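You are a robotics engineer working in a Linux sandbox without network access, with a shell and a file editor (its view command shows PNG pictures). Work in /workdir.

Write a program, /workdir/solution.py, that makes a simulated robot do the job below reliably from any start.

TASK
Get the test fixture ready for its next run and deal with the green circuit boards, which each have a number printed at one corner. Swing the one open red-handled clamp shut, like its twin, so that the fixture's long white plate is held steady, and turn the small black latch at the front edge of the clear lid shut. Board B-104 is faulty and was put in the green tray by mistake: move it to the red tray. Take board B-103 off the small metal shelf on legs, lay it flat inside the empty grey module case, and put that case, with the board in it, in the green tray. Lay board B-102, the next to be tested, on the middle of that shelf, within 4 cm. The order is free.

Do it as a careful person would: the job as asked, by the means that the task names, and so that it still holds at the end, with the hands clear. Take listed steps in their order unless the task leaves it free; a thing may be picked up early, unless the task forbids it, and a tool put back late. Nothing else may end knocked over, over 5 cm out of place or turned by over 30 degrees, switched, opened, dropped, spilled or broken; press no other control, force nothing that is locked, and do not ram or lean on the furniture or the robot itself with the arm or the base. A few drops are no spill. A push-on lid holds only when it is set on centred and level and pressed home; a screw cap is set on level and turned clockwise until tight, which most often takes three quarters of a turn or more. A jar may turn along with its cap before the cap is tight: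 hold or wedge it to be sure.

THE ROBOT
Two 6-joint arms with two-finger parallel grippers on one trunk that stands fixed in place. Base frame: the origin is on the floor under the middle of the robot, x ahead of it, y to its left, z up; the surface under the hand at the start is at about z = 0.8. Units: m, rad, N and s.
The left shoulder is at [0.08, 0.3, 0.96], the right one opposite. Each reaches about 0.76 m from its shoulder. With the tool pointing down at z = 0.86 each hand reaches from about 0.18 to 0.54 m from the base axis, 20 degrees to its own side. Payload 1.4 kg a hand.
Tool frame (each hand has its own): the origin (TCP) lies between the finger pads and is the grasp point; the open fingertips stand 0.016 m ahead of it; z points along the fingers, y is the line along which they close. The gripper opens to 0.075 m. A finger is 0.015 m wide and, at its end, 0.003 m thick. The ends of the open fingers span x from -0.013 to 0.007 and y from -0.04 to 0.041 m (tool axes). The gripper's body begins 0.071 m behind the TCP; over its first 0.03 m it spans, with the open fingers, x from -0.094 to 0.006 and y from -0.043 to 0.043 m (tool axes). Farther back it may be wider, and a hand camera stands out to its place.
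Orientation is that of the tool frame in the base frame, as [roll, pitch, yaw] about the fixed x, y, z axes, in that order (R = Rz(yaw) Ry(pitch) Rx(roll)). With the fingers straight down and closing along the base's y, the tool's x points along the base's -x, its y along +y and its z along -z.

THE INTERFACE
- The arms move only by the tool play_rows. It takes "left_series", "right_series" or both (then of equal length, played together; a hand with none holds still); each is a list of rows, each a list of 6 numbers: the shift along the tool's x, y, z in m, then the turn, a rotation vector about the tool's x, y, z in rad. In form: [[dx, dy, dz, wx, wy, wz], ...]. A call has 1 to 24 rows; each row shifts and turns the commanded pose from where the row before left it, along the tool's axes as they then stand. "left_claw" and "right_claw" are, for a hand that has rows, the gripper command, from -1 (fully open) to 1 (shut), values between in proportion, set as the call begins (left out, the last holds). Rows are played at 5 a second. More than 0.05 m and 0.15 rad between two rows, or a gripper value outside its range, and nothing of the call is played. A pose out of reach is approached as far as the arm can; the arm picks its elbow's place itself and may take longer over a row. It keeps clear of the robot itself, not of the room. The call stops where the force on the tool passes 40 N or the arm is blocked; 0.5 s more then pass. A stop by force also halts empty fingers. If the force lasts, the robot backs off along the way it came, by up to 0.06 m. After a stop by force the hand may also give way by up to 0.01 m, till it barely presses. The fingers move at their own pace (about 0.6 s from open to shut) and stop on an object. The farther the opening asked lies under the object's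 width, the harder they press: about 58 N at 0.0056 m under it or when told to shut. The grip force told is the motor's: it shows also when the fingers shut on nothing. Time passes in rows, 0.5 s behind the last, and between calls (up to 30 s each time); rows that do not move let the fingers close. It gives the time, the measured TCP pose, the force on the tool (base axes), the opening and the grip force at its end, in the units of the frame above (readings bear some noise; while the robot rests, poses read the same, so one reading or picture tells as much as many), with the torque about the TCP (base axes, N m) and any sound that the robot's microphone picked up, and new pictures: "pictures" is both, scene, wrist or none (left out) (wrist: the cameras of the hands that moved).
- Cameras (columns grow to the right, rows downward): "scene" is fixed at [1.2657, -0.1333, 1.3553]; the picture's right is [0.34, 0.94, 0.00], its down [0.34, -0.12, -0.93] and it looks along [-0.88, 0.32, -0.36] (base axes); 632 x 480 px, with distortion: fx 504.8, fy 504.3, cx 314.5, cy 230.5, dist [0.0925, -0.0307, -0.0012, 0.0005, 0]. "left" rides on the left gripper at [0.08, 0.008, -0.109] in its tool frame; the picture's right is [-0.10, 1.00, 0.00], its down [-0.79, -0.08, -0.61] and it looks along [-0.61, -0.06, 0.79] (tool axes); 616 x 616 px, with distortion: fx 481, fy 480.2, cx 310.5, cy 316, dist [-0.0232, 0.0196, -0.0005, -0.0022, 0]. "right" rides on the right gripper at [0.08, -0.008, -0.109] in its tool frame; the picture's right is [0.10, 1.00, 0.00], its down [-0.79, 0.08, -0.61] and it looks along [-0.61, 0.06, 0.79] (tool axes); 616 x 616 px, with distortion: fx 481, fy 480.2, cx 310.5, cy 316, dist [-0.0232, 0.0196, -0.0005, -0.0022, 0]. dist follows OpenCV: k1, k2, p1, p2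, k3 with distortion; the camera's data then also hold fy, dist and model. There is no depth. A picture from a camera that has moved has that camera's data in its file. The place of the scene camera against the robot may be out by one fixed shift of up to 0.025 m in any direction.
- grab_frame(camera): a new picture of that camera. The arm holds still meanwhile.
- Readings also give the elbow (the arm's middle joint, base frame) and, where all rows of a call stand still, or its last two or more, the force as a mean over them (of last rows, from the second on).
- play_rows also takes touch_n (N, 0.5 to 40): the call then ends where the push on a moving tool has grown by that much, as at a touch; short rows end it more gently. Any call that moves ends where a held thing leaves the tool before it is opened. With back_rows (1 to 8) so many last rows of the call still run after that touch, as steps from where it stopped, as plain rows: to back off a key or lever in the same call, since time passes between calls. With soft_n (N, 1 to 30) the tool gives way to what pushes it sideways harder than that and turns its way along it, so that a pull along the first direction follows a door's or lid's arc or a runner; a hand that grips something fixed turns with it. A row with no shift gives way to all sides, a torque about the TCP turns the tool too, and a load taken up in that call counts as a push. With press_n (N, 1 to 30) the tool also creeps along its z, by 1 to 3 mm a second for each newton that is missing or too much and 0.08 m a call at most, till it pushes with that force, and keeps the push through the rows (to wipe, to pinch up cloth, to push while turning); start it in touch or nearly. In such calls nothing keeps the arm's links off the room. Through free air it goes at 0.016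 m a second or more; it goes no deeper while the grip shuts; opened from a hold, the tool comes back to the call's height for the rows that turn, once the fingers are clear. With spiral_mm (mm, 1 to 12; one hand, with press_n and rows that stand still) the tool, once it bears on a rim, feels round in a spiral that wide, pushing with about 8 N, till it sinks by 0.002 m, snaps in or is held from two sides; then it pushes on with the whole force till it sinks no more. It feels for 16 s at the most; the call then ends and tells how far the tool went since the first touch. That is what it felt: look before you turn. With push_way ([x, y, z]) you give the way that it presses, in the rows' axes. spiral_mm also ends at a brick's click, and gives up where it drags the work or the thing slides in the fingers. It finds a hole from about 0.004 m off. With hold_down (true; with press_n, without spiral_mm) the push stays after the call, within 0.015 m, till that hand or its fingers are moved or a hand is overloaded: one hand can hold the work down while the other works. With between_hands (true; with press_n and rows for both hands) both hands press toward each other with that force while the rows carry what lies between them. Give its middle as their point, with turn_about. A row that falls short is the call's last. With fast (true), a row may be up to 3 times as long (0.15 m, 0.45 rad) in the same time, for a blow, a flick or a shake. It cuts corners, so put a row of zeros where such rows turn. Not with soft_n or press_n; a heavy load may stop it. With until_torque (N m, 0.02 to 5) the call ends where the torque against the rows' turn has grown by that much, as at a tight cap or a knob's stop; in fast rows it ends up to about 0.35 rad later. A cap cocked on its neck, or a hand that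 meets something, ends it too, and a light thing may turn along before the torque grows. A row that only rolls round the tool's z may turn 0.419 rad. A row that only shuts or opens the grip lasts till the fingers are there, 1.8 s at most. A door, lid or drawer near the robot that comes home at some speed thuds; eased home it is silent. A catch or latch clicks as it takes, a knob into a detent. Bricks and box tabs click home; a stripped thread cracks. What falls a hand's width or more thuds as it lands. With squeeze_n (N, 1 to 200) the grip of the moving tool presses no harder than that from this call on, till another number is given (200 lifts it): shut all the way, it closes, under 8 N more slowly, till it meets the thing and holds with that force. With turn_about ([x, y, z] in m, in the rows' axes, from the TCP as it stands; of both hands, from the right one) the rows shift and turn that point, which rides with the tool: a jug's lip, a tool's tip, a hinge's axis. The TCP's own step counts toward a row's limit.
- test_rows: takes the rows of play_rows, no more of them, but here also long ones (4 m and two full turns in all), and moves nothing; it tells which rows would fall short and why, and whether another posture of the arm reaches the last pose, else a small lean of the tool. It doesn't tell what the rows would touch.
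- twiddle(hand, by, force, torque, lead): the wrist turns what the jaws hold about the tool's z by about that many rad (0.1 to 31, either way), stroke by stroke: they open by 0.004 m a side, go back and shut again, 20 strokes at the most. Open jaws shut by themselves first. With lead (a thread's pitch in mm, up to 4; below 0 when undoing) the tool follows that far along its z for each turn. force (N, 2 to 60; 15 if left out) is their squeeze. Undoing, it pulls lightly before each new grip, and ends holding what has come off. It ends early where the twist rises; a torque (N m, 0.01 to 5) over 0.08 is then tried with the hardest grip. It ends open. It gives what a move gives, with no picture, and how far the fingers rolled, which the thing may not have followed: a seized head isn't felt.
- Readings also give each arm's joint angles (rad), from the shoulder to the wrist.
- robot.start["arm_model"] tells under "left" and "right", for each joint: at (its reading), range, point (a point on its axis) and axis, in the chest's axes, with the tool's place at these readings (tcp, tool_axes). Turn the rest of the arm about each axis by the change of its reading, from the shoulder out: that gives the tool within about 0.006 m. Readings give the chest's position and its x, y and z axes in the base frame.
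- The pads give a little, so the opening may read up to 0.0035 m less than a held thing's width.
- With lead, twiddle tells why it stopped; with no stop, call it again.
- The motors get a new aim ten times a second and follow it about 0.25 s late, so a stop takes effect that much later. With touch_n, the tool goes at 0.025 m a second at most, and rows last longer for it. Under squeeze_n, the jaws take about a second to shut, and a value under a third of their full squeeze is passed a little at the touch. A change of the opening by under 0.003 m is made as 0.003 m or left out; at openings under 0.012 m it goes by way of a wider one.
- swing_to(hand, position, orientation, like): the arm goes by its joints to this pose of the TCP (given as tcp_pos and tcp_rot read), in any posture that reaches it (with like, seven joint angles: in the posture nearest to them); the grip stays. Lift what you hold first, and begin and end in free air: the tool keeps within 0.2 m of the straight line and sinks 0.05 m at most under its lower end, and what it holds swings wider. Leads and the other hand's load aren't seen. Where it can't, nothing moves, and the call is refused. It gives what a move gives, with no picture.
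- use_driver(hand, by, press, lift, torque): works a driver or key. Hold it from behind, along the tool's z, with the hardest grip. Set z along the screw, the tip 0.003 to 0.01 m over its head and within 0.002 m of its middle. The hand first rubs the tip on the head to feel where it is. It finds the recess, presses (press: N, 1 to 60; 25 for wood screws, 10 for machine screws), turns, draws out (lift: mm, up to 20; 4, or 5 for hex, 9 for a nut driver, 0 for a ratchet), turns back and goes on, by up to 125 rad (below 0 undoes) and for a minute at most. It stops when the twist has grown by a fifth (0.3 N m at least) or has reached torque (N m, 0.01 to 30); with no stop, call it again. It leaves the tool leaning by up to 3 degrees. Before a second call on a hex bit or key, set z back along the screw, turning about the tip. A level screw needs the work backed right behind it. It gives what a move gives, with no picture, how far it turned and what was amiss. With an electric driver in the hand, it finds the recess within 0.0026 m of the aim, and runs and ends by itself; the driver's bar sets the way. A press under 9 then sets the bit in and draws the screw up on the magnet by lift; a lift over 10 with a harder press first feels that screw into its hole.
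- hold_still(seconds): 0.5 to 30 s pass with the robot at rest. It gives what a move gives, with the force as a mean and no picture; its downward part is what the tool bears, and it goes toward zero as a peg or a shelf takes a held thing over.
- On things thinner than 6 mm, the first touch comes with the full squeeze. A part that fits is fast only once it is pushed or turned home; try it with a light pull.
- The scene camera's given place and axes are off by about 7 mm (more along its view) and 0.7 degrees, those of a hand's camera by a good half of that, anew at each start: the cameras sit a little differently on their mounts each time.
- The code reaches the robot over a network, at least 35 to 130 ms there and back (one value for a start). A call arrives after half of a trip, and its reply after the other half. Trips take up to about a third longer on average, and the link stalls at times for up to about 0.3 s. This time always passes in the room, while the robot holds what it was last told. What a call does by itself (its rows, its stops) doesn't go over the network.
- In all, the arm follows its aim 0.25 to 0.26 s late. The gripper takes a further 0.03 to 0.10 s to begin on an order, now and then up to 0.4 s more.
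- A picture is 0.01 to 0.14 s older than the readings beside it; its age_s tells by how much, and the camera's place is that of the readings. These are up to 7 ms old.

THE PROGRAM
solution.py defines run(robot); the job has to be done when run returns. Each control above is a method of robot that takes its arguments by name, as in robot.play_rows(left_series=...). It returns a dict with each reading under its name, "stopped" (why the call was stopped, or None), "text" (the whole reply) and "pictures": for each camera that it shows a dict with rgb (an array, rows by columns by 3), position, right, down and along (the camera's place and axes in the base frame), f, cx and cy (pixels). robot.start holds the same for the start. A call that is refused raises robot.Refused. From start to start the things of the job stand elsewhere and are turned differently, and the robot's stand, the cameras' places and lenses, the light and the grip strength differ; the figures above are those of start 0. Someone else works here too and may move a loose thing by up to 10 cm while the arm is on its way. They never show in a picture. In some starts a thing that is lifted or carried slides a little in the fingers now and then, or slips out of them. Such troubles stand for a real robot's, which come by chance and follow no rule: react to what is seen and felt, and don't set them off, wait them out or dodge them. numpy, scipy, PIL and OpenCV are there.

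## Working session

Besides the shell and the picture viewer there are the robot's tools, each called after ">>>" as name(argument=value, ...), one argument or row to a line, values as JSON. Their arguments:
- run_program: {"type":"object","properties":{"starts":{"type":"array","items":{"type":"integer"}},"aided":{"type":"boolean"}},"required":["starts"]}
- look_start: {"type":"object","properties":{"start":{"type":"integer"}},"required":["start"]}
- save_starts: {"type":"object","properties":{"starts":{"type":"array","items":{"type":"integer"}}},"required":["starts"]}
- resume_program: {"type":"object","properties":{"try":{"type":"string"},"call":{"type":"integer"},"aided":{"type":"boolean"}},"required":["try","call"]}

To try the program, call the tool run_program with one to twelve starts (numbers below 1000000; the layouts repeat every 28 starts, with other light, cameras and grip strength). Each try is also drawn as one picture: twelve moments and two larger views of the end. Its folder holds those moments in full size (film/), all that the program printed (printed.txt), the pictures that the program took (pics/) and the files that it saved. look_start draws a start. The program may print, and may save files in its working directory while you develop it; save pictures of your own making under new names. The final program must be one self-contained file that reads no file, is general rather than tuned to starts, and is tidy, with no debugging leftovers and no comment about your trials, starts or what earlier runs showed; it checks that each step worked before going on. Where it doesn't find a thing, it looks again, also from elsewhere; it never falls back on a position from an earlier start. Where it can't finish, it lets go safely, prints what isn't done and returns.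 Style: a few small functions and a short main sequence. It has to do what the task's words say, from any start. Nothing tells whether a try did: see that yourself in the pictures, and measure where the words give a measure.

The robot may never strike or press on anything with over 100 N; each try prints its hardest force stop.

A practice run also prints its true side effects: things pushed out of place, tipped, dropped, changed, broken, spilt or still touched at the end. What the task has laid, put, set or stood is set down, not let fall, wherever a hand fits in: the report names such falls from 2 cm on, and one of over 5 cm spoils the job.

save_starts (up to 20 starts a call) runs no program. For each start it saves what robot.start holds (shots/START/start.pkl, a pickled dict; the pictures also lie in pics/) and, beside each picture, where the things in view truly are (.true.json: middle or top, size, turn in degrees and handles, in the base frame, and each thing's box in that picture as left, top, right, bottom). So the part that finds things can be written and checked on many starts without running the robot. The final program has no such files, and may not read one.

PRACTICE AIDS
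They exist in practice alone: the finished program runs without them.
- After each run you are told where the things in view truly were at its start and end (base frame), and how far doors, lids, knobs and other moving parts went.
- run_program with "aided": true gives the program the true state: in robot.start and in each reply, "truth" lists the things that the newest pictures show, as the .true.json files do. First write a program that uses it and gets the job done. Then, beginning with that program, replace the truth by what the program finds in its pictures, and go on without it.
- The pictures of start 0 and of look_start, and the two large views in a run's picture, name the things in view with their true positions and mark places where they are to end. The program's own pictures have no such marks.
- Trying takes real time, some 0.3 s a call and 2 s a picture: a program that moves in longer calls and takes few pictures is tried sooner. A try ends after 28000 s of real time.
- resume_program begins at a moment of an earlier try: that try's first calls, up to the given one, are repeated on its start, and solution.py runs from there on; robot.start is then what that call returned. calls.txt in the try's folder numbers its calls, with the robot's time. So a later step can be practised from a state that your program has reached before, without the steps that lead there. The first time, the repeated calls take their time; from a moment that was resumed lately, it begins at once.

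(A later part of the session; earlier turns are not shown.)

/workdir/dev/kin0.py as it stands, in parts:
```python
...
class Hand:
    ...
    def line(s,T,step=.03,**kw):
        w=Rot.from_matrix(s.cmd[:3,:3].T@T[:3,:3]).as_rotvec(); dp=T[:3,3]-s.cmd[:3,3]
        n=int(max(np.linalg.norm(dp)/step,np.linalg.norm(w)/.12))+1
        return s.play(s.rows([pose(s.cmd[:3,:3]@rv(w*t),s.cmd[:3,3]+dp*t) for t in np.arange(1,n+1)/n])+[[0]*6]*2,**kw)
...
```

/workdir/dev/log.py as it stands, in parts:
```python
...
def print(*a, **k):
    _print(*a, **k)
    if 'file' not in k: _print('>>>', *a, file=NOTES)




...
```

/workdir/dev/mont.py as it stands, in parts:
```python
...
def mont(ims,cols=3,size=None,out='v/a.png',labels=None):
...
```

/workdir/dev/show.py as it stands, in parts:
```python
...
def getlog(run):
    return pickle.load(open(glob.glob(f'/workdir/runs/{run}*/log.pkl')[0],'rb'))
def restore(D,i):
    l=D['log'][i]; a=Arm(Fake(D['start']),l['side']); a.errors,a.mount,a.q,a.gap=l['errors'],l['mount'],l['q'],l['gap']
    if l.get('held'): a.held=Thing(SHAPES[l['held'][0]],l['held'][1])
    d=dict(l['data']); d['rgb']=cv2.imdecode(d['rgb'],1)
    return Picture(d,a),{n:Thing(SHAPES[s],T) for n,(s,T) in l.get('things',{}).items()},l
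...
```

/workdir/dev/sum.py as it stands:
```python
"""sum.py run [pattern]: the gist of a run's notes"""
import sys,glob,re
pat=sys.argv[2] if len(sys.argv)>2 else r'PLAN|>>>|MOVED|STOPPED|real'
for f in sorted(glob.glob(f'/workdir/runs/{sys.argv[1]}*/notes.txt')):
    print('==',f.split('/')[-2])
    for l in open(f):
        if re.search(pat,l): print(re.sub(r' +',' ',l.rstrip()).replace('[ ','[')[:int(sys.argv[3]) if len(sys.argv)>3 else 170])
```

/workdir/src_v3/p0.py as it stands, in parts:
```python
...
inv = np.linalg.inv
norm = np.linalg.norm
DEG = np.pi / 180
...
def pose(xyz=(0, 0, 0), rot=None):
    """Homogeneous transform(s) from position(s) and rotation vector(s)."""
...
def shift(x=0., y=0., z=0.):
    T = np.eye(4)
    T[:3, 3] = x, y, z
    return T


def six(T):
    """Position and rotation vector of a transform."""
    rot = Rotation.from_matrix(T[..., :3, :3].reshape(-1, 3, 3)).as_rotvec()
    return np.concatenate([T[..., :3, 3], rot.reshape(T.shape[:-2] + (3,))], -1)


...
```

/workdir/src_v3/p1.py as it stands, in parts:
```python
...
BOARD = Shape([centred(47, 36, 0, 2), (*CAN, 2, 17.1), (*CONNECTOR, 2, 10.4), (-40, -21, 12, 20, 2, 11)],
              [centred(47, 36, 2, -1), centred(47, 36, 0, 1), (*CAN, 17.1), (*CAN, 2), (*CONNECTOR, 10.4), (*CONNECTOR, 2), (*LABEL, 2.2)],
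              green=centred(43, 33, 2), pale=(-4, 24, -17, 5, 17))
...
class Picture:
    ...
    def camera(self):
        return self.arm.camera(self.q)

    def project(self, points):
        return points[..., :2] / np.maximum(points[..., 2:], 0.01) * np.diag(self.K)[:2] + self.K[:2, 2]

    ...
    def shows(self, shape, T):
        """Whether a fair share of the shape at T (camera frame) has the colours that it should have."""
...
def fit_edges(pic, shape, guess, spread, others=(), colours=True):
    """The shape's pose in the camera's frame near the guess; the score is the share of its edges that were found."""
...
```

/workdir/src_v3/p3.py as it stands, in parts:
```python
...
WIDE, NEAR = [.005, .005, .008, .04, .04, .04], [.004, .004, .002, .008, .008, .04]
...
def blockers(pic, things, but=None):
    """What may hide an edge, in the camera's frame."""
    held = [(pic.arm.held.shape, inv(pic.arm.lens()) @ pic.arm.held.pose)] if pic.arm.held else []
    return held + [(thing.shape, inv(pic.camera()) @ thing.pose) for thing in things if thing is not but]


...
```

>>> run_program(
  starts=[28,36,45,38,41,53],
  aided=true,
)

```text
start 28: the program ran to its end; ended at 426 s after 249 calls; force stops 0; side effects: none; picture: runs/017_start28/film.png
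truly, at the start (base frame, m): console-side clamp lever middle [0.78, 0.391, 0.932], turned to 58.0 degrees (shut 0.0, open 58.0); lid latch middle [0.677, -0.066, 0.936], turned to 90.0 degrees (shut 0.0, open 90.0); circuit board middle [0.4, -0.03, 0.813], turned 90.0 degrees; red tray top [0.321, 0.405, 0.803], turned 18.0 degrees; circuit board middle [0.605, 0.225, 0.97], turned -19.0 degrees; grey module case middle [0.417, 0.193, 0.807], turned -50.0 degrees; green tray top [0.4, -0.03, 0.803], turned 90.0 degrees; circuit board middle [0.279, 0.175, 0.809], turned 115.0 degrees; pick-off shelf top [0.59, 0.226, 0.961], turned 90.0 degrees; reject tray middle [0.321, 0.405, 0.811], turned 18.0 degrees; grey case cover middle [0.55, -0.285, 0.806], turned 94.0 degrees; electronics module middle [0.562, 0.385, 0.81], turned 93.0 degrees; module cover middle [0.57, 0.385, 0.818], turned 93.0 degrees; programming lead middle [0.622, 0.423, 0.813]; flash button middle [0.502, 0.548, 0.835], slid to -0.0 (shut 0.0, open 0.004); pass tray middle [0.4, -0.03, 0.811], turned 90.0 degrees
truly, at the end (base frame, m): console-side clamp lever middle [0.78, 0.343, 0.955], turned to -0.0 degrees (shut 0.0, open 58.0); lid latch middle [0.677, -0.065, 0.936], turned to -0.0 degrees (shut 0.0, open 90.0); circuit board middle [0.32, 0.407, 0.813], turned 168.0 degrees; red tray top [0.321, 0.405, 0.803], turned 18.0 degrees; circuit board middle [0.397, -0.033, 0.815], turned -165.0 degrees; grey module case middle [0.404, -0.031, 0.811], turned -75.0 degrees; green tray top [0.4, -0.03, 0.803], turned 90.0 degrees; circuit board middle [0.59, 0.214, 0.97], turned 165.0 degrees; pick-off shelf top [0.59, 0.226, 0.961], turned 90.0 degrees; reject tray middle [0.321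, 0.405, 0.811], turned 18.0 degrees; programming plug middle [0.5, 0.495, 0.847], turned 90.0 degrees; flash button middle [0.502, 0.548, 0.835], slid to -0.0 (shut 0.0, open 0.004); emergency stop button middle [0.51, 0.635, 0.886], slid to 0.0 (shut 0.0, open 0.008); module cover middle [0.57, 0.385, 0.818], turned 93.0 degrees; electronics module middle [0.562, 0.385, 0.81], turned 93.0 degrees; grey case cover middle [0.55, -0.285, 0.806], turned 94.0 degrees
truly, parts that move: console-side clamp lever turns from 0 (shut) to 58 (open) degrees: 58 at the start, -0 to 58 on the way, -0 at the end; lid latch turns from 0 (shut) to 90 (open) degrees: 90 at the start, -0 to 90 on the way, -0 at the end; flash button slides from 0 (shut) to 4 (open) mm: -0 at the start, -0 to -0 on the way, -0 at the end; emergency stop button slides from 0 (shut) to 8 (open) mm: 0 at the start, 0 to 0 on the way, 0 at the end; console-side clamp arm turns from 0 (shut) to 90 (open) degrees: 88 at the start, 0 to 88 on the way, 0 at the end; reset button slides from 0 (shut) to 4 (open) mm: -0 at the start, -0 to -0 on the way, -0 at the end; sprung pressure fingers slides from 0 (shut) to 3 (open) mm: 1.4 at the start, 1.4 to 1.4 on the way, 1.4 at the end; acrylic fixture lid turns from 0 (shut) to 72 (open) degrees: -0 at the start, -0 to -0 on the way, -0 at the end
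All done.

start 36: the program ran to its end; ended at 572 s after 341 calls; force stops 0; side effects: none; picture: runs/017_start36/film.png
truly, at the start (base frame, m): console-side clamp lever middle [0.83, 0.241, 0.932], turned to 58.0 degrees (shut 0.0, open 58.0); lid latch middle [0.727, -0.216, 0.936], turned to 90.0 degrees (shut 0.0, open 90.0); circuit board middle [0.45, -0.18, 0.813], turned 90.0 degrees; red tray top [0.394, 0.271, 0.803], turned 50.0 degrees; circuit board middle [0.662, 0.076, 0.97], turned 108.0 degrees; grey module case middle [0.493, -0.007, 0.807], turned 125.0 degrees; green tray top [0.45, -0.18, 0.803], turned 90.0 degrees; circuit board middle [0.323, -0.003, 0.809], turned -44.0 degrees; pick-off shelf top [0.64, 0.076, 0.961], turned 90.0 degrees; reject tray middle [0.394, 0.271, 0.811], turned 50.0 degrees; pass tray middle [0.45, -0.18, 0.811], turned 90.0 degrees; programming plug middle [0.55, 0.345, 0.847], turned 90.0 degrees; flash button middle [0.552, 0.398, 0.835], slid to -0.0 (shut 0.0, open 0.004); electronics module middle [0.612, 0.235, 0.81], turned 93.0 degrees; module cover middle [0.62, 0.235, 0.818], turned 93.0 degrees; emergency stop button middle [0.56, 0.485, 0.886], slid to 0.0 (shut 0.0, open 0.008)
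truly, at the end (base frame, m): console-side clamp lever middle [0.83, 0.193, 0.955], turned to -0.0 degrees (shut 0.0, open 58.0); lid latch middle [0.727, -0.215, 0.936], turned to 0.7 degrees (shut 0.0, open 90.0); circuit board middle [0.393, 0.272, 0.813], turned 140.0 degrees; circuit board middle [0.459, -0.183, 0.815], turned -30.0 degrees; grey module case middle [0.451, -0.178, 0.811], turned 60.0 degrees; green tray top [0.45, -0.18, 0.803], turned 90.0 degrees; circuit board middle [0.641, 0.065, 0.97], turned 75.0 degrees; pick-off shelf top [0.64, 0.076, 0.961], turned 90.0 degrees; reject tray middle [0.394, 0.271, 0.811], turned 50.0 degrees; module cover middle [0.37, 0.65, 0.818], turned 90.0 degrees; electronics module middle [0.362, 0.65, 0.81], turned 90.0 degrees; emergency stop button middle [0.56, 0.485, 0.886], slid to 0.0 (shut 0.0, open 0.008); programming plug middle [0.55, 0.345, 0.847], turned 90.0 degrees; flash button middle [0.552, 0.398, 0.835], slid to -0.0 (shut 0.0, open 0.004); pass tray middle [0.45, -0.18, 0.811], turned 90.0 degrees; reset button middle [0.555, 0.575, 0.867], slid to -0.0 (shut 0.0, open 0.004)
truly, parts that move: console-side clamp lever turns from 0 (shut) to 58 (open) degrees: 58 at the start, -0 to 58 on the way, -0 at the end; lid latch turns from 0 (shut) to 90 (open) degrees: 90 at the start, -0 to 90 on the way, 0.7 at the end; flash button slides from 0 (shut) to 4 (open) mm: -0 at the start, -0 to -0 on the way, -0 at the end; emergency stop button slides from 0 (shut) to 8 (open) mm: 0 at the start, 0 to 0 on the way, 0 at the end; reset button slides from 0 (shut) to 4 (open) mm: -0 at the start, -0 to -0 on the way, -0 at the end; sprung pressure fingers slides from 0 (shut) to 3 (open) mm: 1.4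 at the start, 1.4 to 1.4 on the way, 1.4 at the end; acrylic fixture lid turns from 0 (shut) to 72 (open) degrees: -0 at the start, -0 to -0 on the way, -0 at the end; console-side clamp arm turns from 0 (shut) to 90 (open) degrees: 88 at the start, 0 to 88 on the way, 0 at the end
B-104: it is no longer where it was
case: the fingers don't get down beside it
case: the fingers don't get down beside it
All done.

start 45: the program ran to its end; ended at 476 s after 275 calls; force stops 0; side effects: none; picture: runs/017_start45/film.png
truly, at the start (base frame, m): console-side clamp lever middle [0.78, 0.191, 0.932], turned to 58.0 degrees (shut 0.0, open 58.0); lid latch middle [0.677, -0.266, 0.936], turned to 90.0 degrees (shut 0.0, open 90.0); circuit board middle [0.4, -0.23, 0.813], turned 90.0 degrees; red tray top [0.284, 0.107, 0.803], turned -17.0 degrees; circuit board middle [0.608, 0.003, 0.97], turned 81.0 degrees; grey module case middle [0.424, -0.053, 0.807], turned -89.0 degrees; green tray top [0.4, -0.23, 0.803], turned 90.0 degrees; circuit board middle [0.253, -0.064, 0.809], turned -166.0 degrees; pick-off shelf top [0.59, 0.026, 0.961], turned 90.0 degrees; pass tray middle [0.4, -0.23, 0.811], turned 90.0 degrees; programming plug middle [0.5, 0.295, 0.847], turned 90.0 degrees; flash button middle [0.502, 0.348, 0.835], slid to -0.0 (shut 0.0, open 0.004); emergency stop button middle [0.51, 0.435, 0.886], slid to 0.0 (shut 0.0, open 0.008); electronics module middle [0.562, 0.185, 0.81], turned 93.0 degrees; module cover middle [0.57, 0.185, 0.818], turned 93.0 degrees; reject tray middle [0.284, 0.107, 0.811], turned -17.0 degrees
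truly, at the end (base frame, m): console-side clamp lever middle [0.78, 0.143, 0.955], turned to -0.0 degrees (shut 0.0, open 58.0); lid latch middle [0.677, -0.265, 0.936], turned to -0.0 degrees (shut 0.0, open 90.0); circuit board middle [0.281, 0.108, 0.813], turned 178.0 degrees; red tray top [0.284, 0.107, 0.803], turned -17.0 degrees; circuit board middle [0.396, -0.229, 0.815], turned -30.0 degrees; grey module case middle [0.403, -0.231, 0.811], turned -120.0 degrees; green tray top [0.4, -0.23, 0.803], turned 90.0 degrees; circuit board middle [0.59, 0.014, 0.97], turned -119.0 degrees; pick-off shelf top [0.59, 0.026, 0.961], turned 90.0 degrees; module cover middle [0.32, 0.6, 0.818], turned 90.0 degrees; electronics module middle [0.312, 0.6, 0.81], turned 90.0 degrees; emergency stop button middle [0.51, 0.435, 0.886], slid to 0.0 (shut 0.0, open 0.008); pass tray middle [0.4, -0.23, 0.811], turned 90.0 degrees; reset button middle [0.505, 0.525, 0.867], slid to -0.0 (shut 0.0, open 0.004); flash button middle [0.502, 0.348, 0.835], slid to -0.0 (shut 0.0, open 0.004); programming plug middle [0.5, 0.295, 0.847], turned 90.0 degrees
truly, parts that move: console-side clamp lever turns from 0 (shut) to 58 (open) degrees: 58 at the start, -0 to 58 on the way, -0 at the end; lid latch turns from 0 (shut) to 90 (open) degrees: 90 at the start, -0 to 90 on the way, -0 at the end; flash button slides from 0 (shut) to 4 (open) mm: -0 at the start, -0 to -0 on the way, -0 at the end; emergency stop button slides from 0 (shut) to 8 (open) mm: 0 at the start, 0 to 0 on the way, 0 at the end; reset button slides from 0 (shut) to 4 (open) mm: -0 at the start, -0 to -0 on the way, -0 at the end; start button slides from 0 (shut) to 4 (open) mm: -0 at the start, -0 to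 -0 on the way, -0 at the end; sprung pressure fingers slides from 0 (shut) to 3 (open) mm: 1.4 at the start, 1.4 to 1.4 on the way, 1.4 at the end; console-side clamp arm turns from 0 (shut) to 90 (open) degrees: 88 at the start, 0 to 88 on the way, 0 at the end
All done.

start 38: the program ran to its end; ended at 464 s after 281 calls; force stops 0; side effects: none; picture: runs/017_start38/film.png
truly, at the start (base frame, m): console-side clamp lever middle [0.83, 0.241, 0.932], turned to 58.0 degrees (shut 0.0, open 58.0); lid latch middle [0.727, -0.216, 0.936], turned to 90.0 degrees (shut 0.0, open 90.0); circuit board middle [0.45, -0.18, 0.813], turned 90.0 degrees; red tray top [0.418, 0.276, 0.803], turned -4.0 degrees; circuit board middle [0.663, 0.049, 0.97], turned 69.0 degrees; grey module case middle [0.481, 0.046, 0.807], turned 163.0 degrees; green tray top [0.45, -0.18, 0.803], turned 90.0 degrees; circuit board middle [0.295, 0.032, 0.809], turned 26.0 degrees; pick-off shelf top [0.64, 0.076, 0.961], turned 90.0 degrees; reject tray middle [0.418, 0.276, 0.811], turned -4.0 degrees; pass tray middle [0.45, -0.18, 0.811], turned 90.0 degrees; programming plug middle [0.55, 0.345, 0.847], turned 90.0 degrees; flash button middle [0.552, 0.398, 0.835], slid to -0.0 (shut 0.0, open 0.004); electronics module middle [0.612, 0.235, 0.81], turned 93.0 degrees; module cover middle [0.62, 0.235, 0.818], turned 93.0 degrees; emergency stop button middle [0.56, 0.485, 0.886], slid to 0.0 (shut 0.0, open 0.008)
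truly, at the end (base frame, m): console-side clamp lever middle [0.83, 0.193, 0.955], turned to -0.0 degrees (shut 0.0, open 58.0); lid latch middle [0.727, -0.215, 0.936], turned to -0.0 degrees (shut 0.0, open 90.0); circuit board middle [0.458, -0.172, 0.815], turned 30.0 degrees; grey module case middle [0.451, -0.176, 0.811], turned 120.0 degrees; green tray top [0.45, -0.18, 0.803], turned 90.0 degrees; circuit board middle [0.641, 0.065, 0.97], turned 75.0 degrees; pick-off shelf top [0.64, 0.076, 0.961], turned 90.0 degrees; reject tray middle [0.418, 0.276, 0.811], turned -4.0 degrees; module cover middle [0.37, 0.65, 0.818], turned 90.0 degrees; electronics module middle [0.362, 0.65, 0.81], turned 90.0 degrees; emergency stop button middle [0.56, 0.485, 0.886], slid to 0.0 (shut 0.0, open 0.008); programming plug middle [0.55, 0.345, 0.847], turned 90.0 degrees; flash button middle [0.552, 0.398, 0.835], slid to -0.0 (shut 0.0, open 0.004); pass tray middle [0.45, -0.18, 0.811], turned 90.0 degrees; reset button middle [0.555, 0.575, 0.867], slid to -0.0 (shut 0.0, open 0.004); start button middle [0.555, 0.615, 0.867], slid to -0.0 (shut 0.0, open 0.004)
truly, parts that move: console-side clamp lever turns from 0 (shut) to 58 (open) degrees: 58 at the start, -0 to 58 on the way, -0 at the end; lid latch turns from 0 (shut) to 90 (open) degrees: 90 at the start, -0 to 90 on the way, -0 at the end; flash button slides from 0 (shut) to 4 (open) mm: -0 at the start, -0 to -0 on the way, -0 at the end; emergency stop button slides from 0 (shut) to 8 (open) mm: 0 at the start, 0 to 0 on the way, 0 at the end; reset button slides from 0 (shut) to 4 (open) mm: -0 at the start, -0 to -0 on the way, -0 at the end; sprung pressure fingers slides from 0 (shut) to 3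 (open) mm: 1.4 at the start, 1.4 to 1.4 on the way, 1.4 at the end; acrylic fixture lid turns from 0 (shut) to 72 (open) degrees: -0 at the start, -0 to -0 on the way, -0 at the end; console-side clamp arm turns from 0 (shut) to 90 (open) degrees: 88 at the start, 0 to 88 on the way, 0 at the end
All done.

start 41: the program ran to its end; ended at 423 s after 265 calls; force stops 0; side effects: none; picture: runs/017_start41/film.png
truly, at the start (base frame, m): console-side clamp lever middle [0.78, 0.091, 0.932], turned to 58.0 degrees (shut 0.0, open 58.0); lid latch middle [0.677, -0.366, 0.936], turned to 90.0 degrees (shut 0.0, open 90.0); circuit board middle [0.4, -0.33, 0.813], turned 90.0 degrees; circuit board middle [0.608, -0.112, 0.97], turned 154.0 degrees; grey module case middle [0.447, -0.111, 0.807], turned 67.0 degrees; green tray top [0.4, -0.33, 0.803], turned 90.0 degrees; circuit board middle [0.251, -0.134, 0.809], turned -16.0 degrees; pick-off shelf top [0.59, -0.074, 0.961], turned 90.0 degrees; pass tray middle [0.4, -0.33, 0.811], turned 90.0 degrees; emergency stop button middle [0.51, 0.335, 0.886], slid to 0.0 (shut 0.0, open 0.008); flash button middle [0.502, 0.248, 0.835], slid to -0.0 (shut 0.0, open 0.004); programming plug middle [0.5, 0.195, 0.847], turned 90.0 degrees; reset button middle [0.505, 0.425, 0.867], slid to -0.0 (shut 0.0, open 0.004); start button middle [0.505, 0.465, 0.867], slid to -0.0 (shut 0.0, open 0.004); module cover middle [0.32, 0.5, 0.818], turned 90.0 degrees; electronics module middle [0.312, 0.5, 0.81], turned 90.0 degrees
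truly, at the end (base frame, m): console-side clamp lever middle [0.78, 0.043, 0.955], turned to -0.0 degrees (shut 0.0, open 58.0); lid latch middle [0.677, -0.365, 0.936], turned to -0.0 degrees (shut 0.0, open 90.0); circuit board middle [0.309, 0.088, 0.813], turned 152.0 degrees; circuit board middle [0.408, -0.333, 0.815], turned 150.0 degrees; grey module case middle [0.401, -0.329, 0.811], turned 60.0 degrees; green tray top [0.4, -0.33, 0.803], turned 90.0 degrees; circuit board middle [0.588, -0.084, 0.97], turned -75.0 degrees; pick-off shelf top [0.59, -0.074, 0.961], turned 90.0 degrees; module cover middle [0.32, 0.5, 0.818], turned 90.0 degrees; electronics module middle [0.312, 0.5, 0.81], turned 90.0 degrees; pass tray middle [0.4, -0.33, 0.811], turned 90.0 degrees; reset button middle [0.505, 0.425, 0.867], slid to -0.0 (shut 0.0, open 0.004); emergency stop button middle [0.51, 0.335, 0.886], slid to 0.0 (shut 0.0, open 0.008); start button middle [0.505, 0.465, 0.867], slid to -0.0 (shut 0.0, open 0.004); module cover middle [0.32, 0.65, 0.818], turned 90.0 degrees; electronics module middle [0.312, 0.65, 0.81], turned 90.0 degrees
truly, parts that move: console-side clamp lever turns from 0 (shut) to 58 (open) degrees: 58 at the start, -0 to 58 on the way, -0 at the end; lid latch turns from 0 (shut) to 90 (open) degrees: 90 at the start, -0 to 90 on the way, -0 at the end; emergency stop button slides from 0 (shut) to 8 (open) mm: 0 at the start, 0 to 0 on the way, 0 at the end; flash button slides from 0 (shut) to 4 (open) mm: -0 at the start, -0 to -0 on the way, -0 at the end; reset button slides from 0 (shut) to 4 (open) mm: -0 at the start, -0 to -0 on the way, -0 at the end; start button slides from 0 (shut) to 4 (open) mm: -0 at the start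, -0 to -0 on the way, -0 at the end; press ram slides from 0 (shut) to 60 (open) mm: -0 at the start, -0 to -0 on the way, -0 at the end; tester mode dial turns from 0 (shut) to 60 (open) degrees: 0 at the start, 0 to 0 on the way, 0 at the end
All done.

start 53: the program ran to its end; ended at 620 s after 369 calls; force stops 0; side effects: none; picture: runs/017_start53/film.png
truly, at the start (base frame, m): console-side clamp lever middle [0.78, 0.191, 0.932], turned to 58.0 degrees (shut 0.0, open 58.0); lid latch middle [0.677, -0.266, 0.936], turned to 90.0 degrees (shut 0.0, open 90.0); circuit board middle [0.4, -0.23, 0.813], turned 90.0 degrees; red tray top [0.342, 0.192, 0.803], turned -84.0 degrees; circuit board middle [0.61, 0.033, 0.97], turned -79.0 degrees; grey module case middle [0.399, -0.035, 0.807], turned 4.0 degrees; green tray top [0.4, -0.23, 0.803], turned 90.0 degrees; circuit board middle [0.255, -0.041, 0.809], turned 131.0 degrees; pick-off shelf top [0.59, 0.026, 0.961], turned 90.0 degrees; pass tray middle [0.4, -0.23, 0.811], turned 90.0 degrees; programming plug middle [0.5, 0.295, 0.847], turned 90.0 degrees; flash button middle [0.502, 0.348, 0.835], slid to -0.0 (shut 0.0, open 0.004); reject tray middle [0.342, 0.192, 0.811], turned -84.0 degrees; emergency stop button middle [0.51, 0.435, 0.886], slid to 0.0 (shut 0.0, open 0.008); electronics module middle [0.562, 0.185, 0.81], turned 93.0 degrees; module cover middle [0.57, 0.185, 0.818], turned 93.0 degrees
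truly, at the end (base frame, m): console-side clamp lever middle [0.78, 0.143, 0.955], turned to -0.0 degrees (shut 0.0, open 58.0); lid latch middle [0.677, -0.265, 0.936], turned to -0.0 degrees (shut 0.0, open 90.0); circuit board middle [0.341, 0.194, 0.813], turned 157.0 degrees; red tray top [0.342, 0.192, 0.803], turned -84.0 degrees; circuit board middle [0.395, -0.237, 0.815], turned -150.0 degrees; grey module case middle [0.403, -0.231, 0.811], turned -60.0 degrees; green tray top [0.4, -0.23, 0.803], turned 90.0 degrees; circuit board middle [0.587, 0.016, 0.97], turned -119.0 degrees; pick-off shelf top [0.59, 0.026, 0.961], turned 90.0 degrees; emergency stop button middle [0.51, 0.435, 0.886], slid to 0.0 (shut 0.0, open 0.008); reject tray middle [0.342, 0.192, 0.811], turned -84.0 degrees; pass tray middle [0.4, -0.23, 0.811], turned 90.0 degrees; flash button middle [0.502, 0.348, 0.835], slid to -0.0 (shut 0.0, open 0.004); programming plug middle [0.5, 0.295, 0.847], turned 90.0 degrees; grey case cover middle [0.55, -0.485, 0.806], turned 94.0 degrees
truly, parts that move: console-side clamp lever turns from 0 (shut) to 58 (open) degrees: 58 at the start, -0 to 58 on the way, -0 at the end; lid latch turns from 0 (shut) to 90 (open) degrees: 90 at the start, -0 to 90 on the way, -0 at the end; flash button slides from 0 (shut) to 4 (open) mm: -0 at the start, -0 to -0 on the way, -0 at the end; emergency stop button slides from 0 (shut) to 8 (open) mm: 0 at the start, 0 to 0 on the way, 0 at the end; reset button slides from 0 (shut) to 4 (open) mm: -0 at the start, -0 to -0 on the way, -0 at the end; tester mode dial turns from 0 (shut) to 60 (open) degrees: 0 at the start, 0 to 0 on the way, 0 at the end; tester power switch turns from 0 (shut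) to 60 (open) degrees: 60 at the start, 60 to 60 on the way, 60 at the end; start button slides from 0 (shut) to 4 (open) mm: -0 at the start, -0 to -0 on the way, -0 at the end
B-103: it is no longer where it was
B-103: it is no longer where it was
B-103: it is no longer where it was
B-103: it is no longer where it was
B-103: it is no longer where it was
B-103: it is no longer where it was
B-103: it is no longer where it was
B-103: it is no longer where it was
B-103: it is no longer where it was
B-103: it is no longer where it was
B-103: it is no longer where it was
All done.
```

```bash
cd /workdir && grep -E 'PLAN|>>>|MOVED|STOPPED|real|look#|gripped|vantage' runs/017_start53/notes.txt | sed 's/  */ /g; s/\[ /[/g' | cut -c1-170 | awk 'NR>16' | head -48; python3 dev/sum.py 017 'lower 0.006' 90 | awk '{printf "%s | ", $0; if (/==/) print ""}' | cut -c1-900
```

```text
[80] look#31 l B-104 | B-104 0.68/0.53[4.1 3.7 4.2]-0.3
[83] gripped 45.1 45.8
[85] look#32 l None | HELD tilt 0.2 [4.2 3.4 4.6]-0.8
[85] vantage [0. -30. 0.] 0.291
[87] look#33 l red tray | red tray 0.74/0.32[3.9 4.6 0. ]0.4 | HELD tilt 0.7 [4.1 4.2 4.2]-0.5
[89] look#34 l None | HELD tilt 1.2 [4.6 3.8 4.8]-0.5 tilt1
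[91] look#35 l None | HELD tilt 0.6 [5.2 3.8 4.4]-0.2 tilt1
[93] look#36 l None | HELD tilt 0.5 [4.7 3.7 3.9]-0.8
[100] look#37 l B-104 | B-104 0.69/0.51[4.4 4. 4.1]-0.5
[102] MOVED red tray [0.6 -4.3 0. ]
[102] look#38 l red tray | red tray 0.66/0.45[5.7 0.9 0. ]0.5 | case 0.52/0.43[4.4 3.5 1.8]0.1 | B-104 0.70/0.59[4.3 3.9 2.9]-0.2
[104] MOVED B-103 [35.7 14.9 -3. ]
[104] look#39 l B-103 | shelf 0.50/0.75[6.6 4.2 1.1]0.1 | B-103 0.57/0.43[15.4 -0.3 -3. ]-2.0
[104] PLAN B-103 left 0.0458 60 True [2.6 6.2 inf]
[106] look#40 l B-103 | 
>>> B-103: it is no longer where it was
[108] look#41 l case | green tray 0.69/0.33[7.5 0.3 0. ]0.1 | case 0.50/0.71[6.3 3.1 1. ]0.3
[110] look#42 l B-103 | shelf 0.53/0.66[5.8 3.6 1. ]0.1
[112] look#43 l B-103 | shelf 0.54/0.65[7.2 3.1 -0.3]0.2
[114] look#44 l B-103 | shelf 0.58/0.66[6.3 4.3 1. ]0.3
[116] look#45 l B-103 | shelf 0.60/0.54[6.4 5.7 0.6]0.0 | B-103 0.53/0.47[9.3 0.6 -0.1]-0.7
[116] PLAN B-103 left 0.0458 60 True [2.7 6.2 inf]
[118] look#46 l B-103 | 
>>> B-103: it is no longer where it was
[120] look#47 l case | green tray 0.71/0.34[7.2 1.2 0. ]0.1 | case 0.50/0.71[6. 3.7 0.5]0.3
[122] look#48 l B-103 | shelf 0.54/0.66[4.7 2.3 1. ]-0.0 | B-103 0.55/0.23[11.2 -1.2 -2.3]-0.9
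[122] PLAN B-103 left 0.0458 60 True [3. 6.2 inf]
[124] look#49 l B-103 | shelf 0.43/0.31[4.1 6.4 1.5]0.2
>>> B-103: it is no longer where it was
[126] look#50 l case | green tray 0.71/0.34[7.8 0.2 0. ]0.1 | case 0.51/0.71[6.4 2.8 1.4]0.3
[128] look#51 l B-103 | shelf 0.51/0.69[4.1 5.4 0.2]0.3
[130] look#52 l B-103 | shelf 0.55/0.62[4.1 2.7 -1.7]0.5
[132] look#53 l B-103 | shelf 0.58/0.66[4.7 4.3 0.7]0.3
[134] look#54 l B-103 | shelf 0.58/0.57[4.1 7.1 0.9]-0.4 | B-103 0.68/0.36[10.1 -1.7 -1.5]0.5
[134] PLAN B-103 left 0.0458 60 True [3. 6.2 inf]
[136] look#55 l B-103 | shelf 0.43/0.34[6.3 6. 1.1]0.6
>>> B-103: it is no longer where it was
[138] look#56 l case | green tray 0.71/0.34[6.8 1.1 0. ]0.1 | case 0.50/0.71[5.5 3.8 0.4]0.3
[140] look#57 l B-103 | shelf 0.53/0.68[3.6 5.4 0.9]0.4 | B-103 0.61/0.21[10.3 1.6 -2.7]-1.2
[140] PLAN B-103 left 0.0458 60 True [4. 6.2 inf]
[142] look#58 l B-103 | 
>>> B-103: it is no longer where it was
[144] look#59 l case | green tray 0.70/0.34[7.6 0.1 0. ]0.1 | case 0.50/0.71[6. 3. 1.]0.4
[146] look#60 l B-103 | shelf 0.52/0.66[3. 5.1 0.1]0.2
[148] look#61 l B-103 | shelf 0.52/0.65[3.5 3.4 -1.3]0.5
[150] look#62 l B-103 | shelf 0.59/0.66[3.8 5.2 -0.5]0.3
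[152] look#63 l B-103 | shelf 0.58/0.56[3.8 7.4 -0.1]-0.3 | B-103 0.60/0.36[7. 1.7 -1.1]-0.5
[152] PLAN B-103 left 0.0458 70 True [2.8 6.7 inf]
== 017_start28 | 
[70] lower 0.006 [0.4 0.1 5.6] [0.2 0. -0.1] | [102] lower 0.006 [-0.6 1.6 4.4] [-0.1 0.1 -0.2] | [130] lower 0.006 [-0.7 -0.3 5.3] [0.2 0. -0.1] | [158] lower 0.006 [-0.9 1.2 3.4] [-0. 0.2 -0.2] | [244] lower 0.006 [-0.2 -0.8 6.2] [0.1 0.1 0. ] | == 017_start36 | 
[80] lower 0.006 [-0.2 2.3 5.8] [-0.4 -0.4 -0.2] | [112] lower 0.006 [0.5 -0.9 5.9] [0.1 0.2 0.2] | [138] lower 0.006 [0.1 -0.8 6.5] [0. -0.2 -0.4] | [167] lower 0.006 [1. -0.8 8.2] [0.4 -0.1 -0.5] | [192] lower 0.006 [-0.7 -0.1 3.8] [-0. 0.2 0. ] | [239] lower 0.006 [0.3 1. 5.6] [-0. 0. -0.2] | [334] lower 0.006 [-0.9 0.9 5.7] [-0.1 -0.1 -0. ] | == 017_start38 | 
[76] lower 0.006 [-0.3 0.9 5.5] [-0.3 0.1 -0. ] | [102] lower 0.006 [-0.1 -0.1 5.9] [-0. -0.1 0.1] | [131] lower 0.006 [-0.2 -0.6 6.1] [0. -0. 0.1] | [157] lower 0.006 [-0.2 0.2 6.1] [-0.1 0.1 -0.1] | [184] lower 0.006 [-2.5 -1. 5.7] [-0. 0.6 0.4] | [274] lower 0.006 [-0.3 0.2 4.5] [0. -0. 0.3] | == 017_start41 | 
[61] lower 0.006 [-0.5 -0.9 5.6] [-0. -0.1 0.1] | [88] lower 0.006 [-1.7 -1.5 2.5] [-0.1 0.6 0. ] | [116] lower 0.006 [1.4 -0.5 3.5] [0.1 0.1 0. ] | [146] lower 0.006 [0.3 0.2 5.1] [-0.1 -0. 0.2] | [173] lower 0.006 [-0.3 0.6 5.1] [-0. -0. -0.1] | [260] lower 0.006 [0.9 1.2 5.4] [-0. -0.1 -0.2] | == 017_start45 | 
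[68] lower 0.006 [-1. -0.5 4.2] [-0.2 0.3 0. ] | [102] lower 0.006 [2.1 -0.1 6.5] [-0.3 -0.1 0.2] | [124] lower 0.006 [-1.8 0.1 3.8] [0.3 0.2 -0.1] | [153] lower 0.006 [0.8 0.3 6.6] [-0. 0. -0.4] | [238] lower 0.006 [-0.5 -1.2 4.5] [-0.2 -0.1 0.1] | [267] lower 0.006 [1.6 -1.3 10.5] [-0. -0.7 0.1] | == 017_start53 | 
[69] lower 0.006 [-0.5 1.1 6.7] [-0.2 0.1 -0.1] | [96] lower 0.006 [-0.4 -0. 5.3] [-0. -0.4 0.2] | [276] lower 0.006 [0.6 0.8 2.8] [-0.3 0.4 0. ] | [303] lower 0.006 [-0.8 0.9 6.2] [-0. -0.1 0.2] | [333] lower 0.006 [0.5 -0.9 5.8] [-0. -0.1 0.2] | [363] lower 0.006 [0.1 0. 10.3] [0. -0.4 0.2] | 
```

```bash
cd /workdir && ./py dev/show.py 017_start53 39 40 42 43 46 49 raw; cp v/a.png v/b.png; ./py dev/show.py 017_start53 39 40 42 43 46 49
```

```text
(no output)
```

View /workdir/v/a.png

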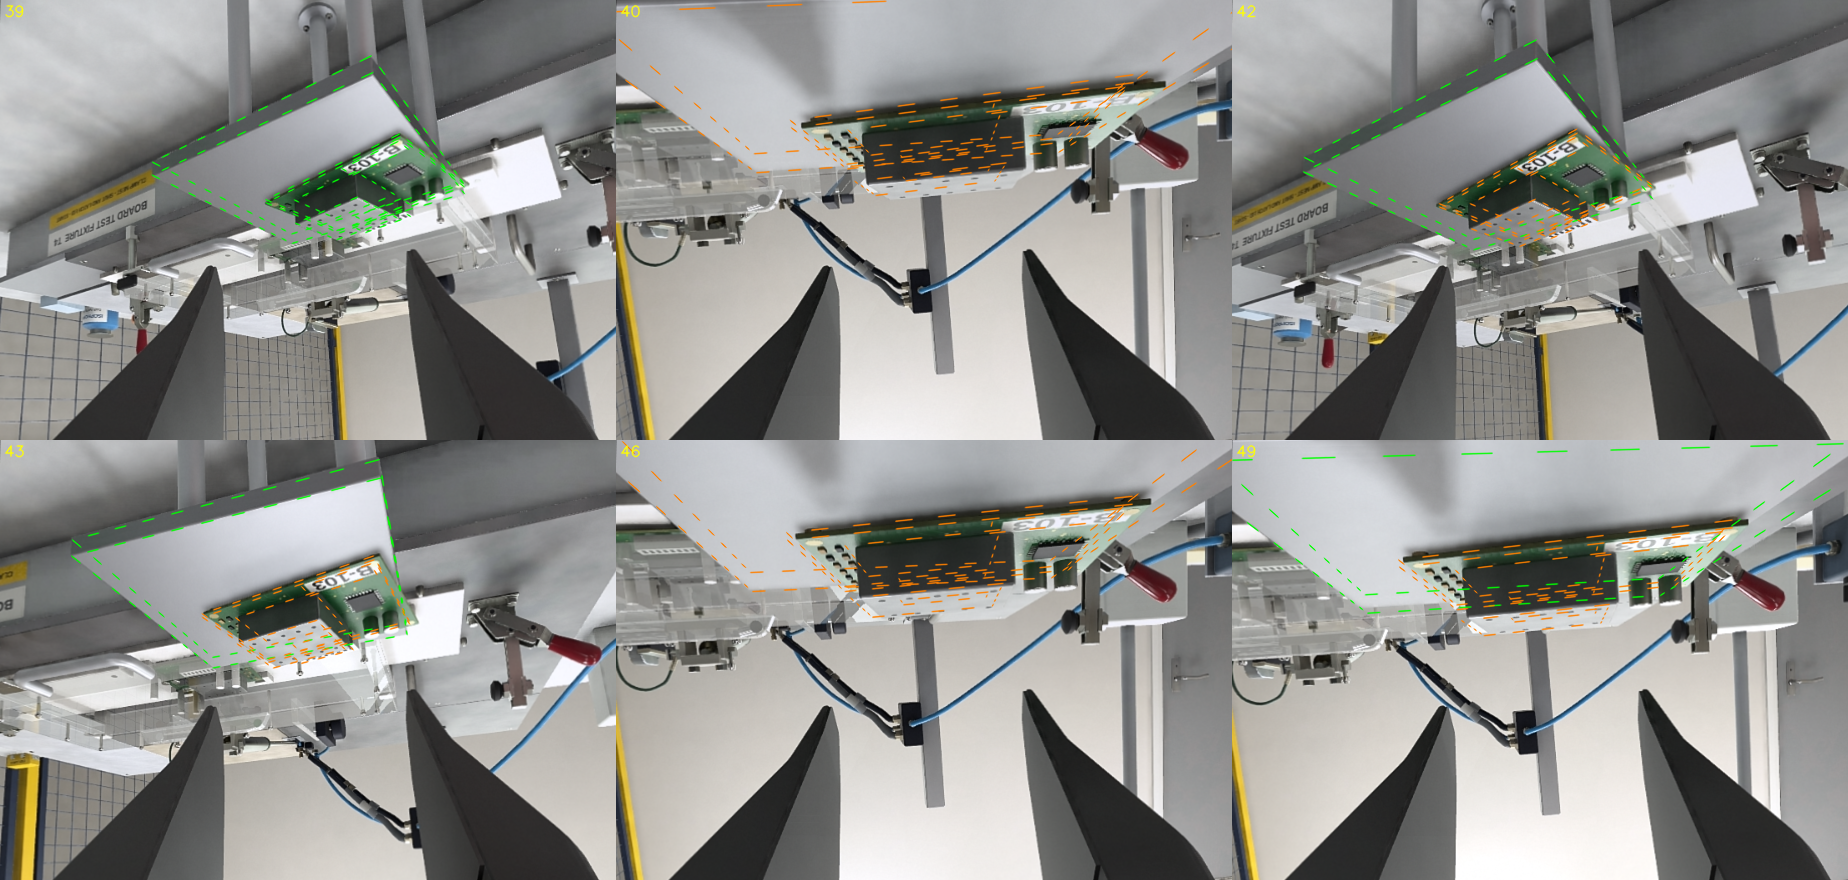

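```bash
cd /workdir && cat > dev/t45.py <<'EOF'
from show import *
from p6 import *
np.set_printoptions(precision=1,suppress=True,linewidth=200)
def truths(l):
    tr=l['truth']; tr=tr['things'] if isinstance(tr,dict) else tr
    return [pose(t['centre'][:2]+[t['centre'][2]-.009],[0,0,t['yaw']*DEG]) for t in tr if t['name']=='circuit board' and 'yaw' in t]
D=getlog('017_start53'); ims=[]
for i in (39,40,42,43,46,49):
    pic,things,l=restore(D,i); th=things['B-103']
    P=min(truths(l),key=lambda P:norm(P-th.pose)); P=shift(.005,.004,.001)@P
    best=None
    for k in range(12):
        rng=np.random.default_rng(k); G=pose(rng.normal(0,.002,3)*(k>0))@P
        f=fit_edges(pic,BOARD,inv(pic.camera())@G,NEAR,blockers(pic,things.values(),th),colours=False)
        if f.pose is not None: print(i,k,f'{f.score:.2f} {f.share:.2f}',(pic.camera()@f.pose-P)[:3,3]*1000,six(inv(P)@pic.camera()@f.pose)[3:]/DEG,pic.shows(BOARD,f.pose)) if k<4 else 0
        if best is None or f.score>best.score: best=f
    print('  best',f'{best.score:.2f} {best.share:.2f}',(pic.camera()@best.pose-P)[:3,3]*1000,'elev',np.arcsin(inv(best.pose)[2,3]/norm(best.pose[:3,3]))/DEG)
    f=fit_edges(pic,BOARD,best.pose,np.array(NEAR)*.1,blockers(pic,things.values(),th),colours=False)
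    im=cv2.resize(pic.rgb[...,::-1].astype(np.uint8),None,fx=2,fy=2,interpolation=cv2.INTER_CUBIC)
    for a,b,w in zip(*pic.dbg,pic.dbgw): cv2.line(im,tuple((a*32+8).astype(int)),tuple(((a+(b-a)*.6)*32+8).astype(int)),(0,255,0) if w>.4 else (0,0,255),1,cv2.LINE_AA,4)
    c=pic.project(best.pose[:3,3]).astype(int)*2; ims.append(im[max(c[1]-150,0):max(c[1]-150,0)+300,max(c[0]-420,0):max(c[0]-420,0)+840])
ims=[cv2.copyMakeBorder(m,0,300-m.shape[0],0,840-m.shape[1],0) for m in ims]
mont(ims,2)
EOF
./py dev/t45.py
```

```text
39 0 0.48 0.44 [ 6.1 -1.  -0.9] [ 0.3 -0.3 -0.4] True
39 1 0.52 0.37 [ 5.9 -1.1 -0.9] [ 0.4 -0.3 -0.2] True
39 2 0.51 0.36 [ 6.  -1.2 -1. ] [ 0.4 -0.3 -0.2] True
39 3 0.51 0.35 [ 6.1 -1.3 -1. ] [ 0.4 -0.3 -0.2] True
  best 0.53 0.38 [ 5.8 -1.  -0.8] elev 26.841667830033835
40 0 0.40 0.41 [ 0.3  0.4 -0.2] [ 0.3 -0.  -0.7] False
40 1 0.41 0.35 [ 5.5  3.5 -1.1] [ 0.4 -0.7 -0.4] False
40 2 0.39 0.41 [ 0.8  0.3 -0.3] [ 0.4  0.1 -0.5] False
40 3 0.40 0.41 [ 0.4  0.3 -0.2] [ 0.3  0.  -0.7] False
  best 0.41 0.35 [ 5.5  3.5 -1.1] elev 13.297049542238774
42 0 0.44 0.37 [ 5.5 -2.4 -1.5] [ 0.3 -0.5 -0.3] True
42 1 0.45 0.39 [ 4.7 -1.7 -1. ] [ 0.2 -0.4 -0.1] True
42 2 0.43 0.37 [ 5.3 -2.3 -1.4] [ 0.3 -0.5 -0.3] True
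42 3 0.44 0.37 [ 5.3 -2.2 -1.4] [ 0.3 -0.5 -0.2] True
  best 0.52 0.23 [ 7.2 -3.7 -2.8] elev 27.61429007296832
43 0 0.59 0.37 [ 4.  -0.6 -1. ] [ 0.3 -0.1  0. ] True
43 1 0.59 0.37 [ 4.  -0.6 -1. ] [ 0.3 -0.1  0. ] True
43 2 0.59 0.37 [ 4.1 -0.6 -1. ] [ 0.4 -0.2  0. ] True
43 3 0.59 0.37 [ 4.2 -0.6 -1.1] [ 0.3 -0.2  0. ] True
  best 0.60 0.38 [ 4.1 -0.6 -1. ] elev 28.514387161876698
46 0 0.39 0.38 [ 0.3 -0.9 -0.8] [ 0.2 -0.1  0.1] False
46 1 0.39 0.37 [ 0.5 -0.9 -0.8] [ 0.2 -0.2  0.1] False
46 2 0.39 0.37 [ 0.5 -0.9 -0.8] [ 0.2 -0.2  0.1] False
46 3 0.41 0.34 [ 2.6 -0.6 -0.9] [0.2 0.1 0.2] True
  best 0.41 0.34 [ 2.7 -0.6 -1. ] elev 15.154413254926553
49 0 0.38 0.34 [-0.1 -1.2 -2.4] [ 0.4 -0.1  0.2] False
49 1 0.40 0.34 [ 0.2 -1.2 -2.4] [0.5 0.  0.2] False
49 2 0.38 0.34 [-0.1 -1.2 -2.4] [ 0.4 -0.   0.2] False
49 3 0.38 0.34 [-0.1 -1.2 -2.4] [ 0.5 -0.   0.2] False
  best 0.40 0.34 [ 0.1 -1.3 -2.4] elev 14.300940727923328
```

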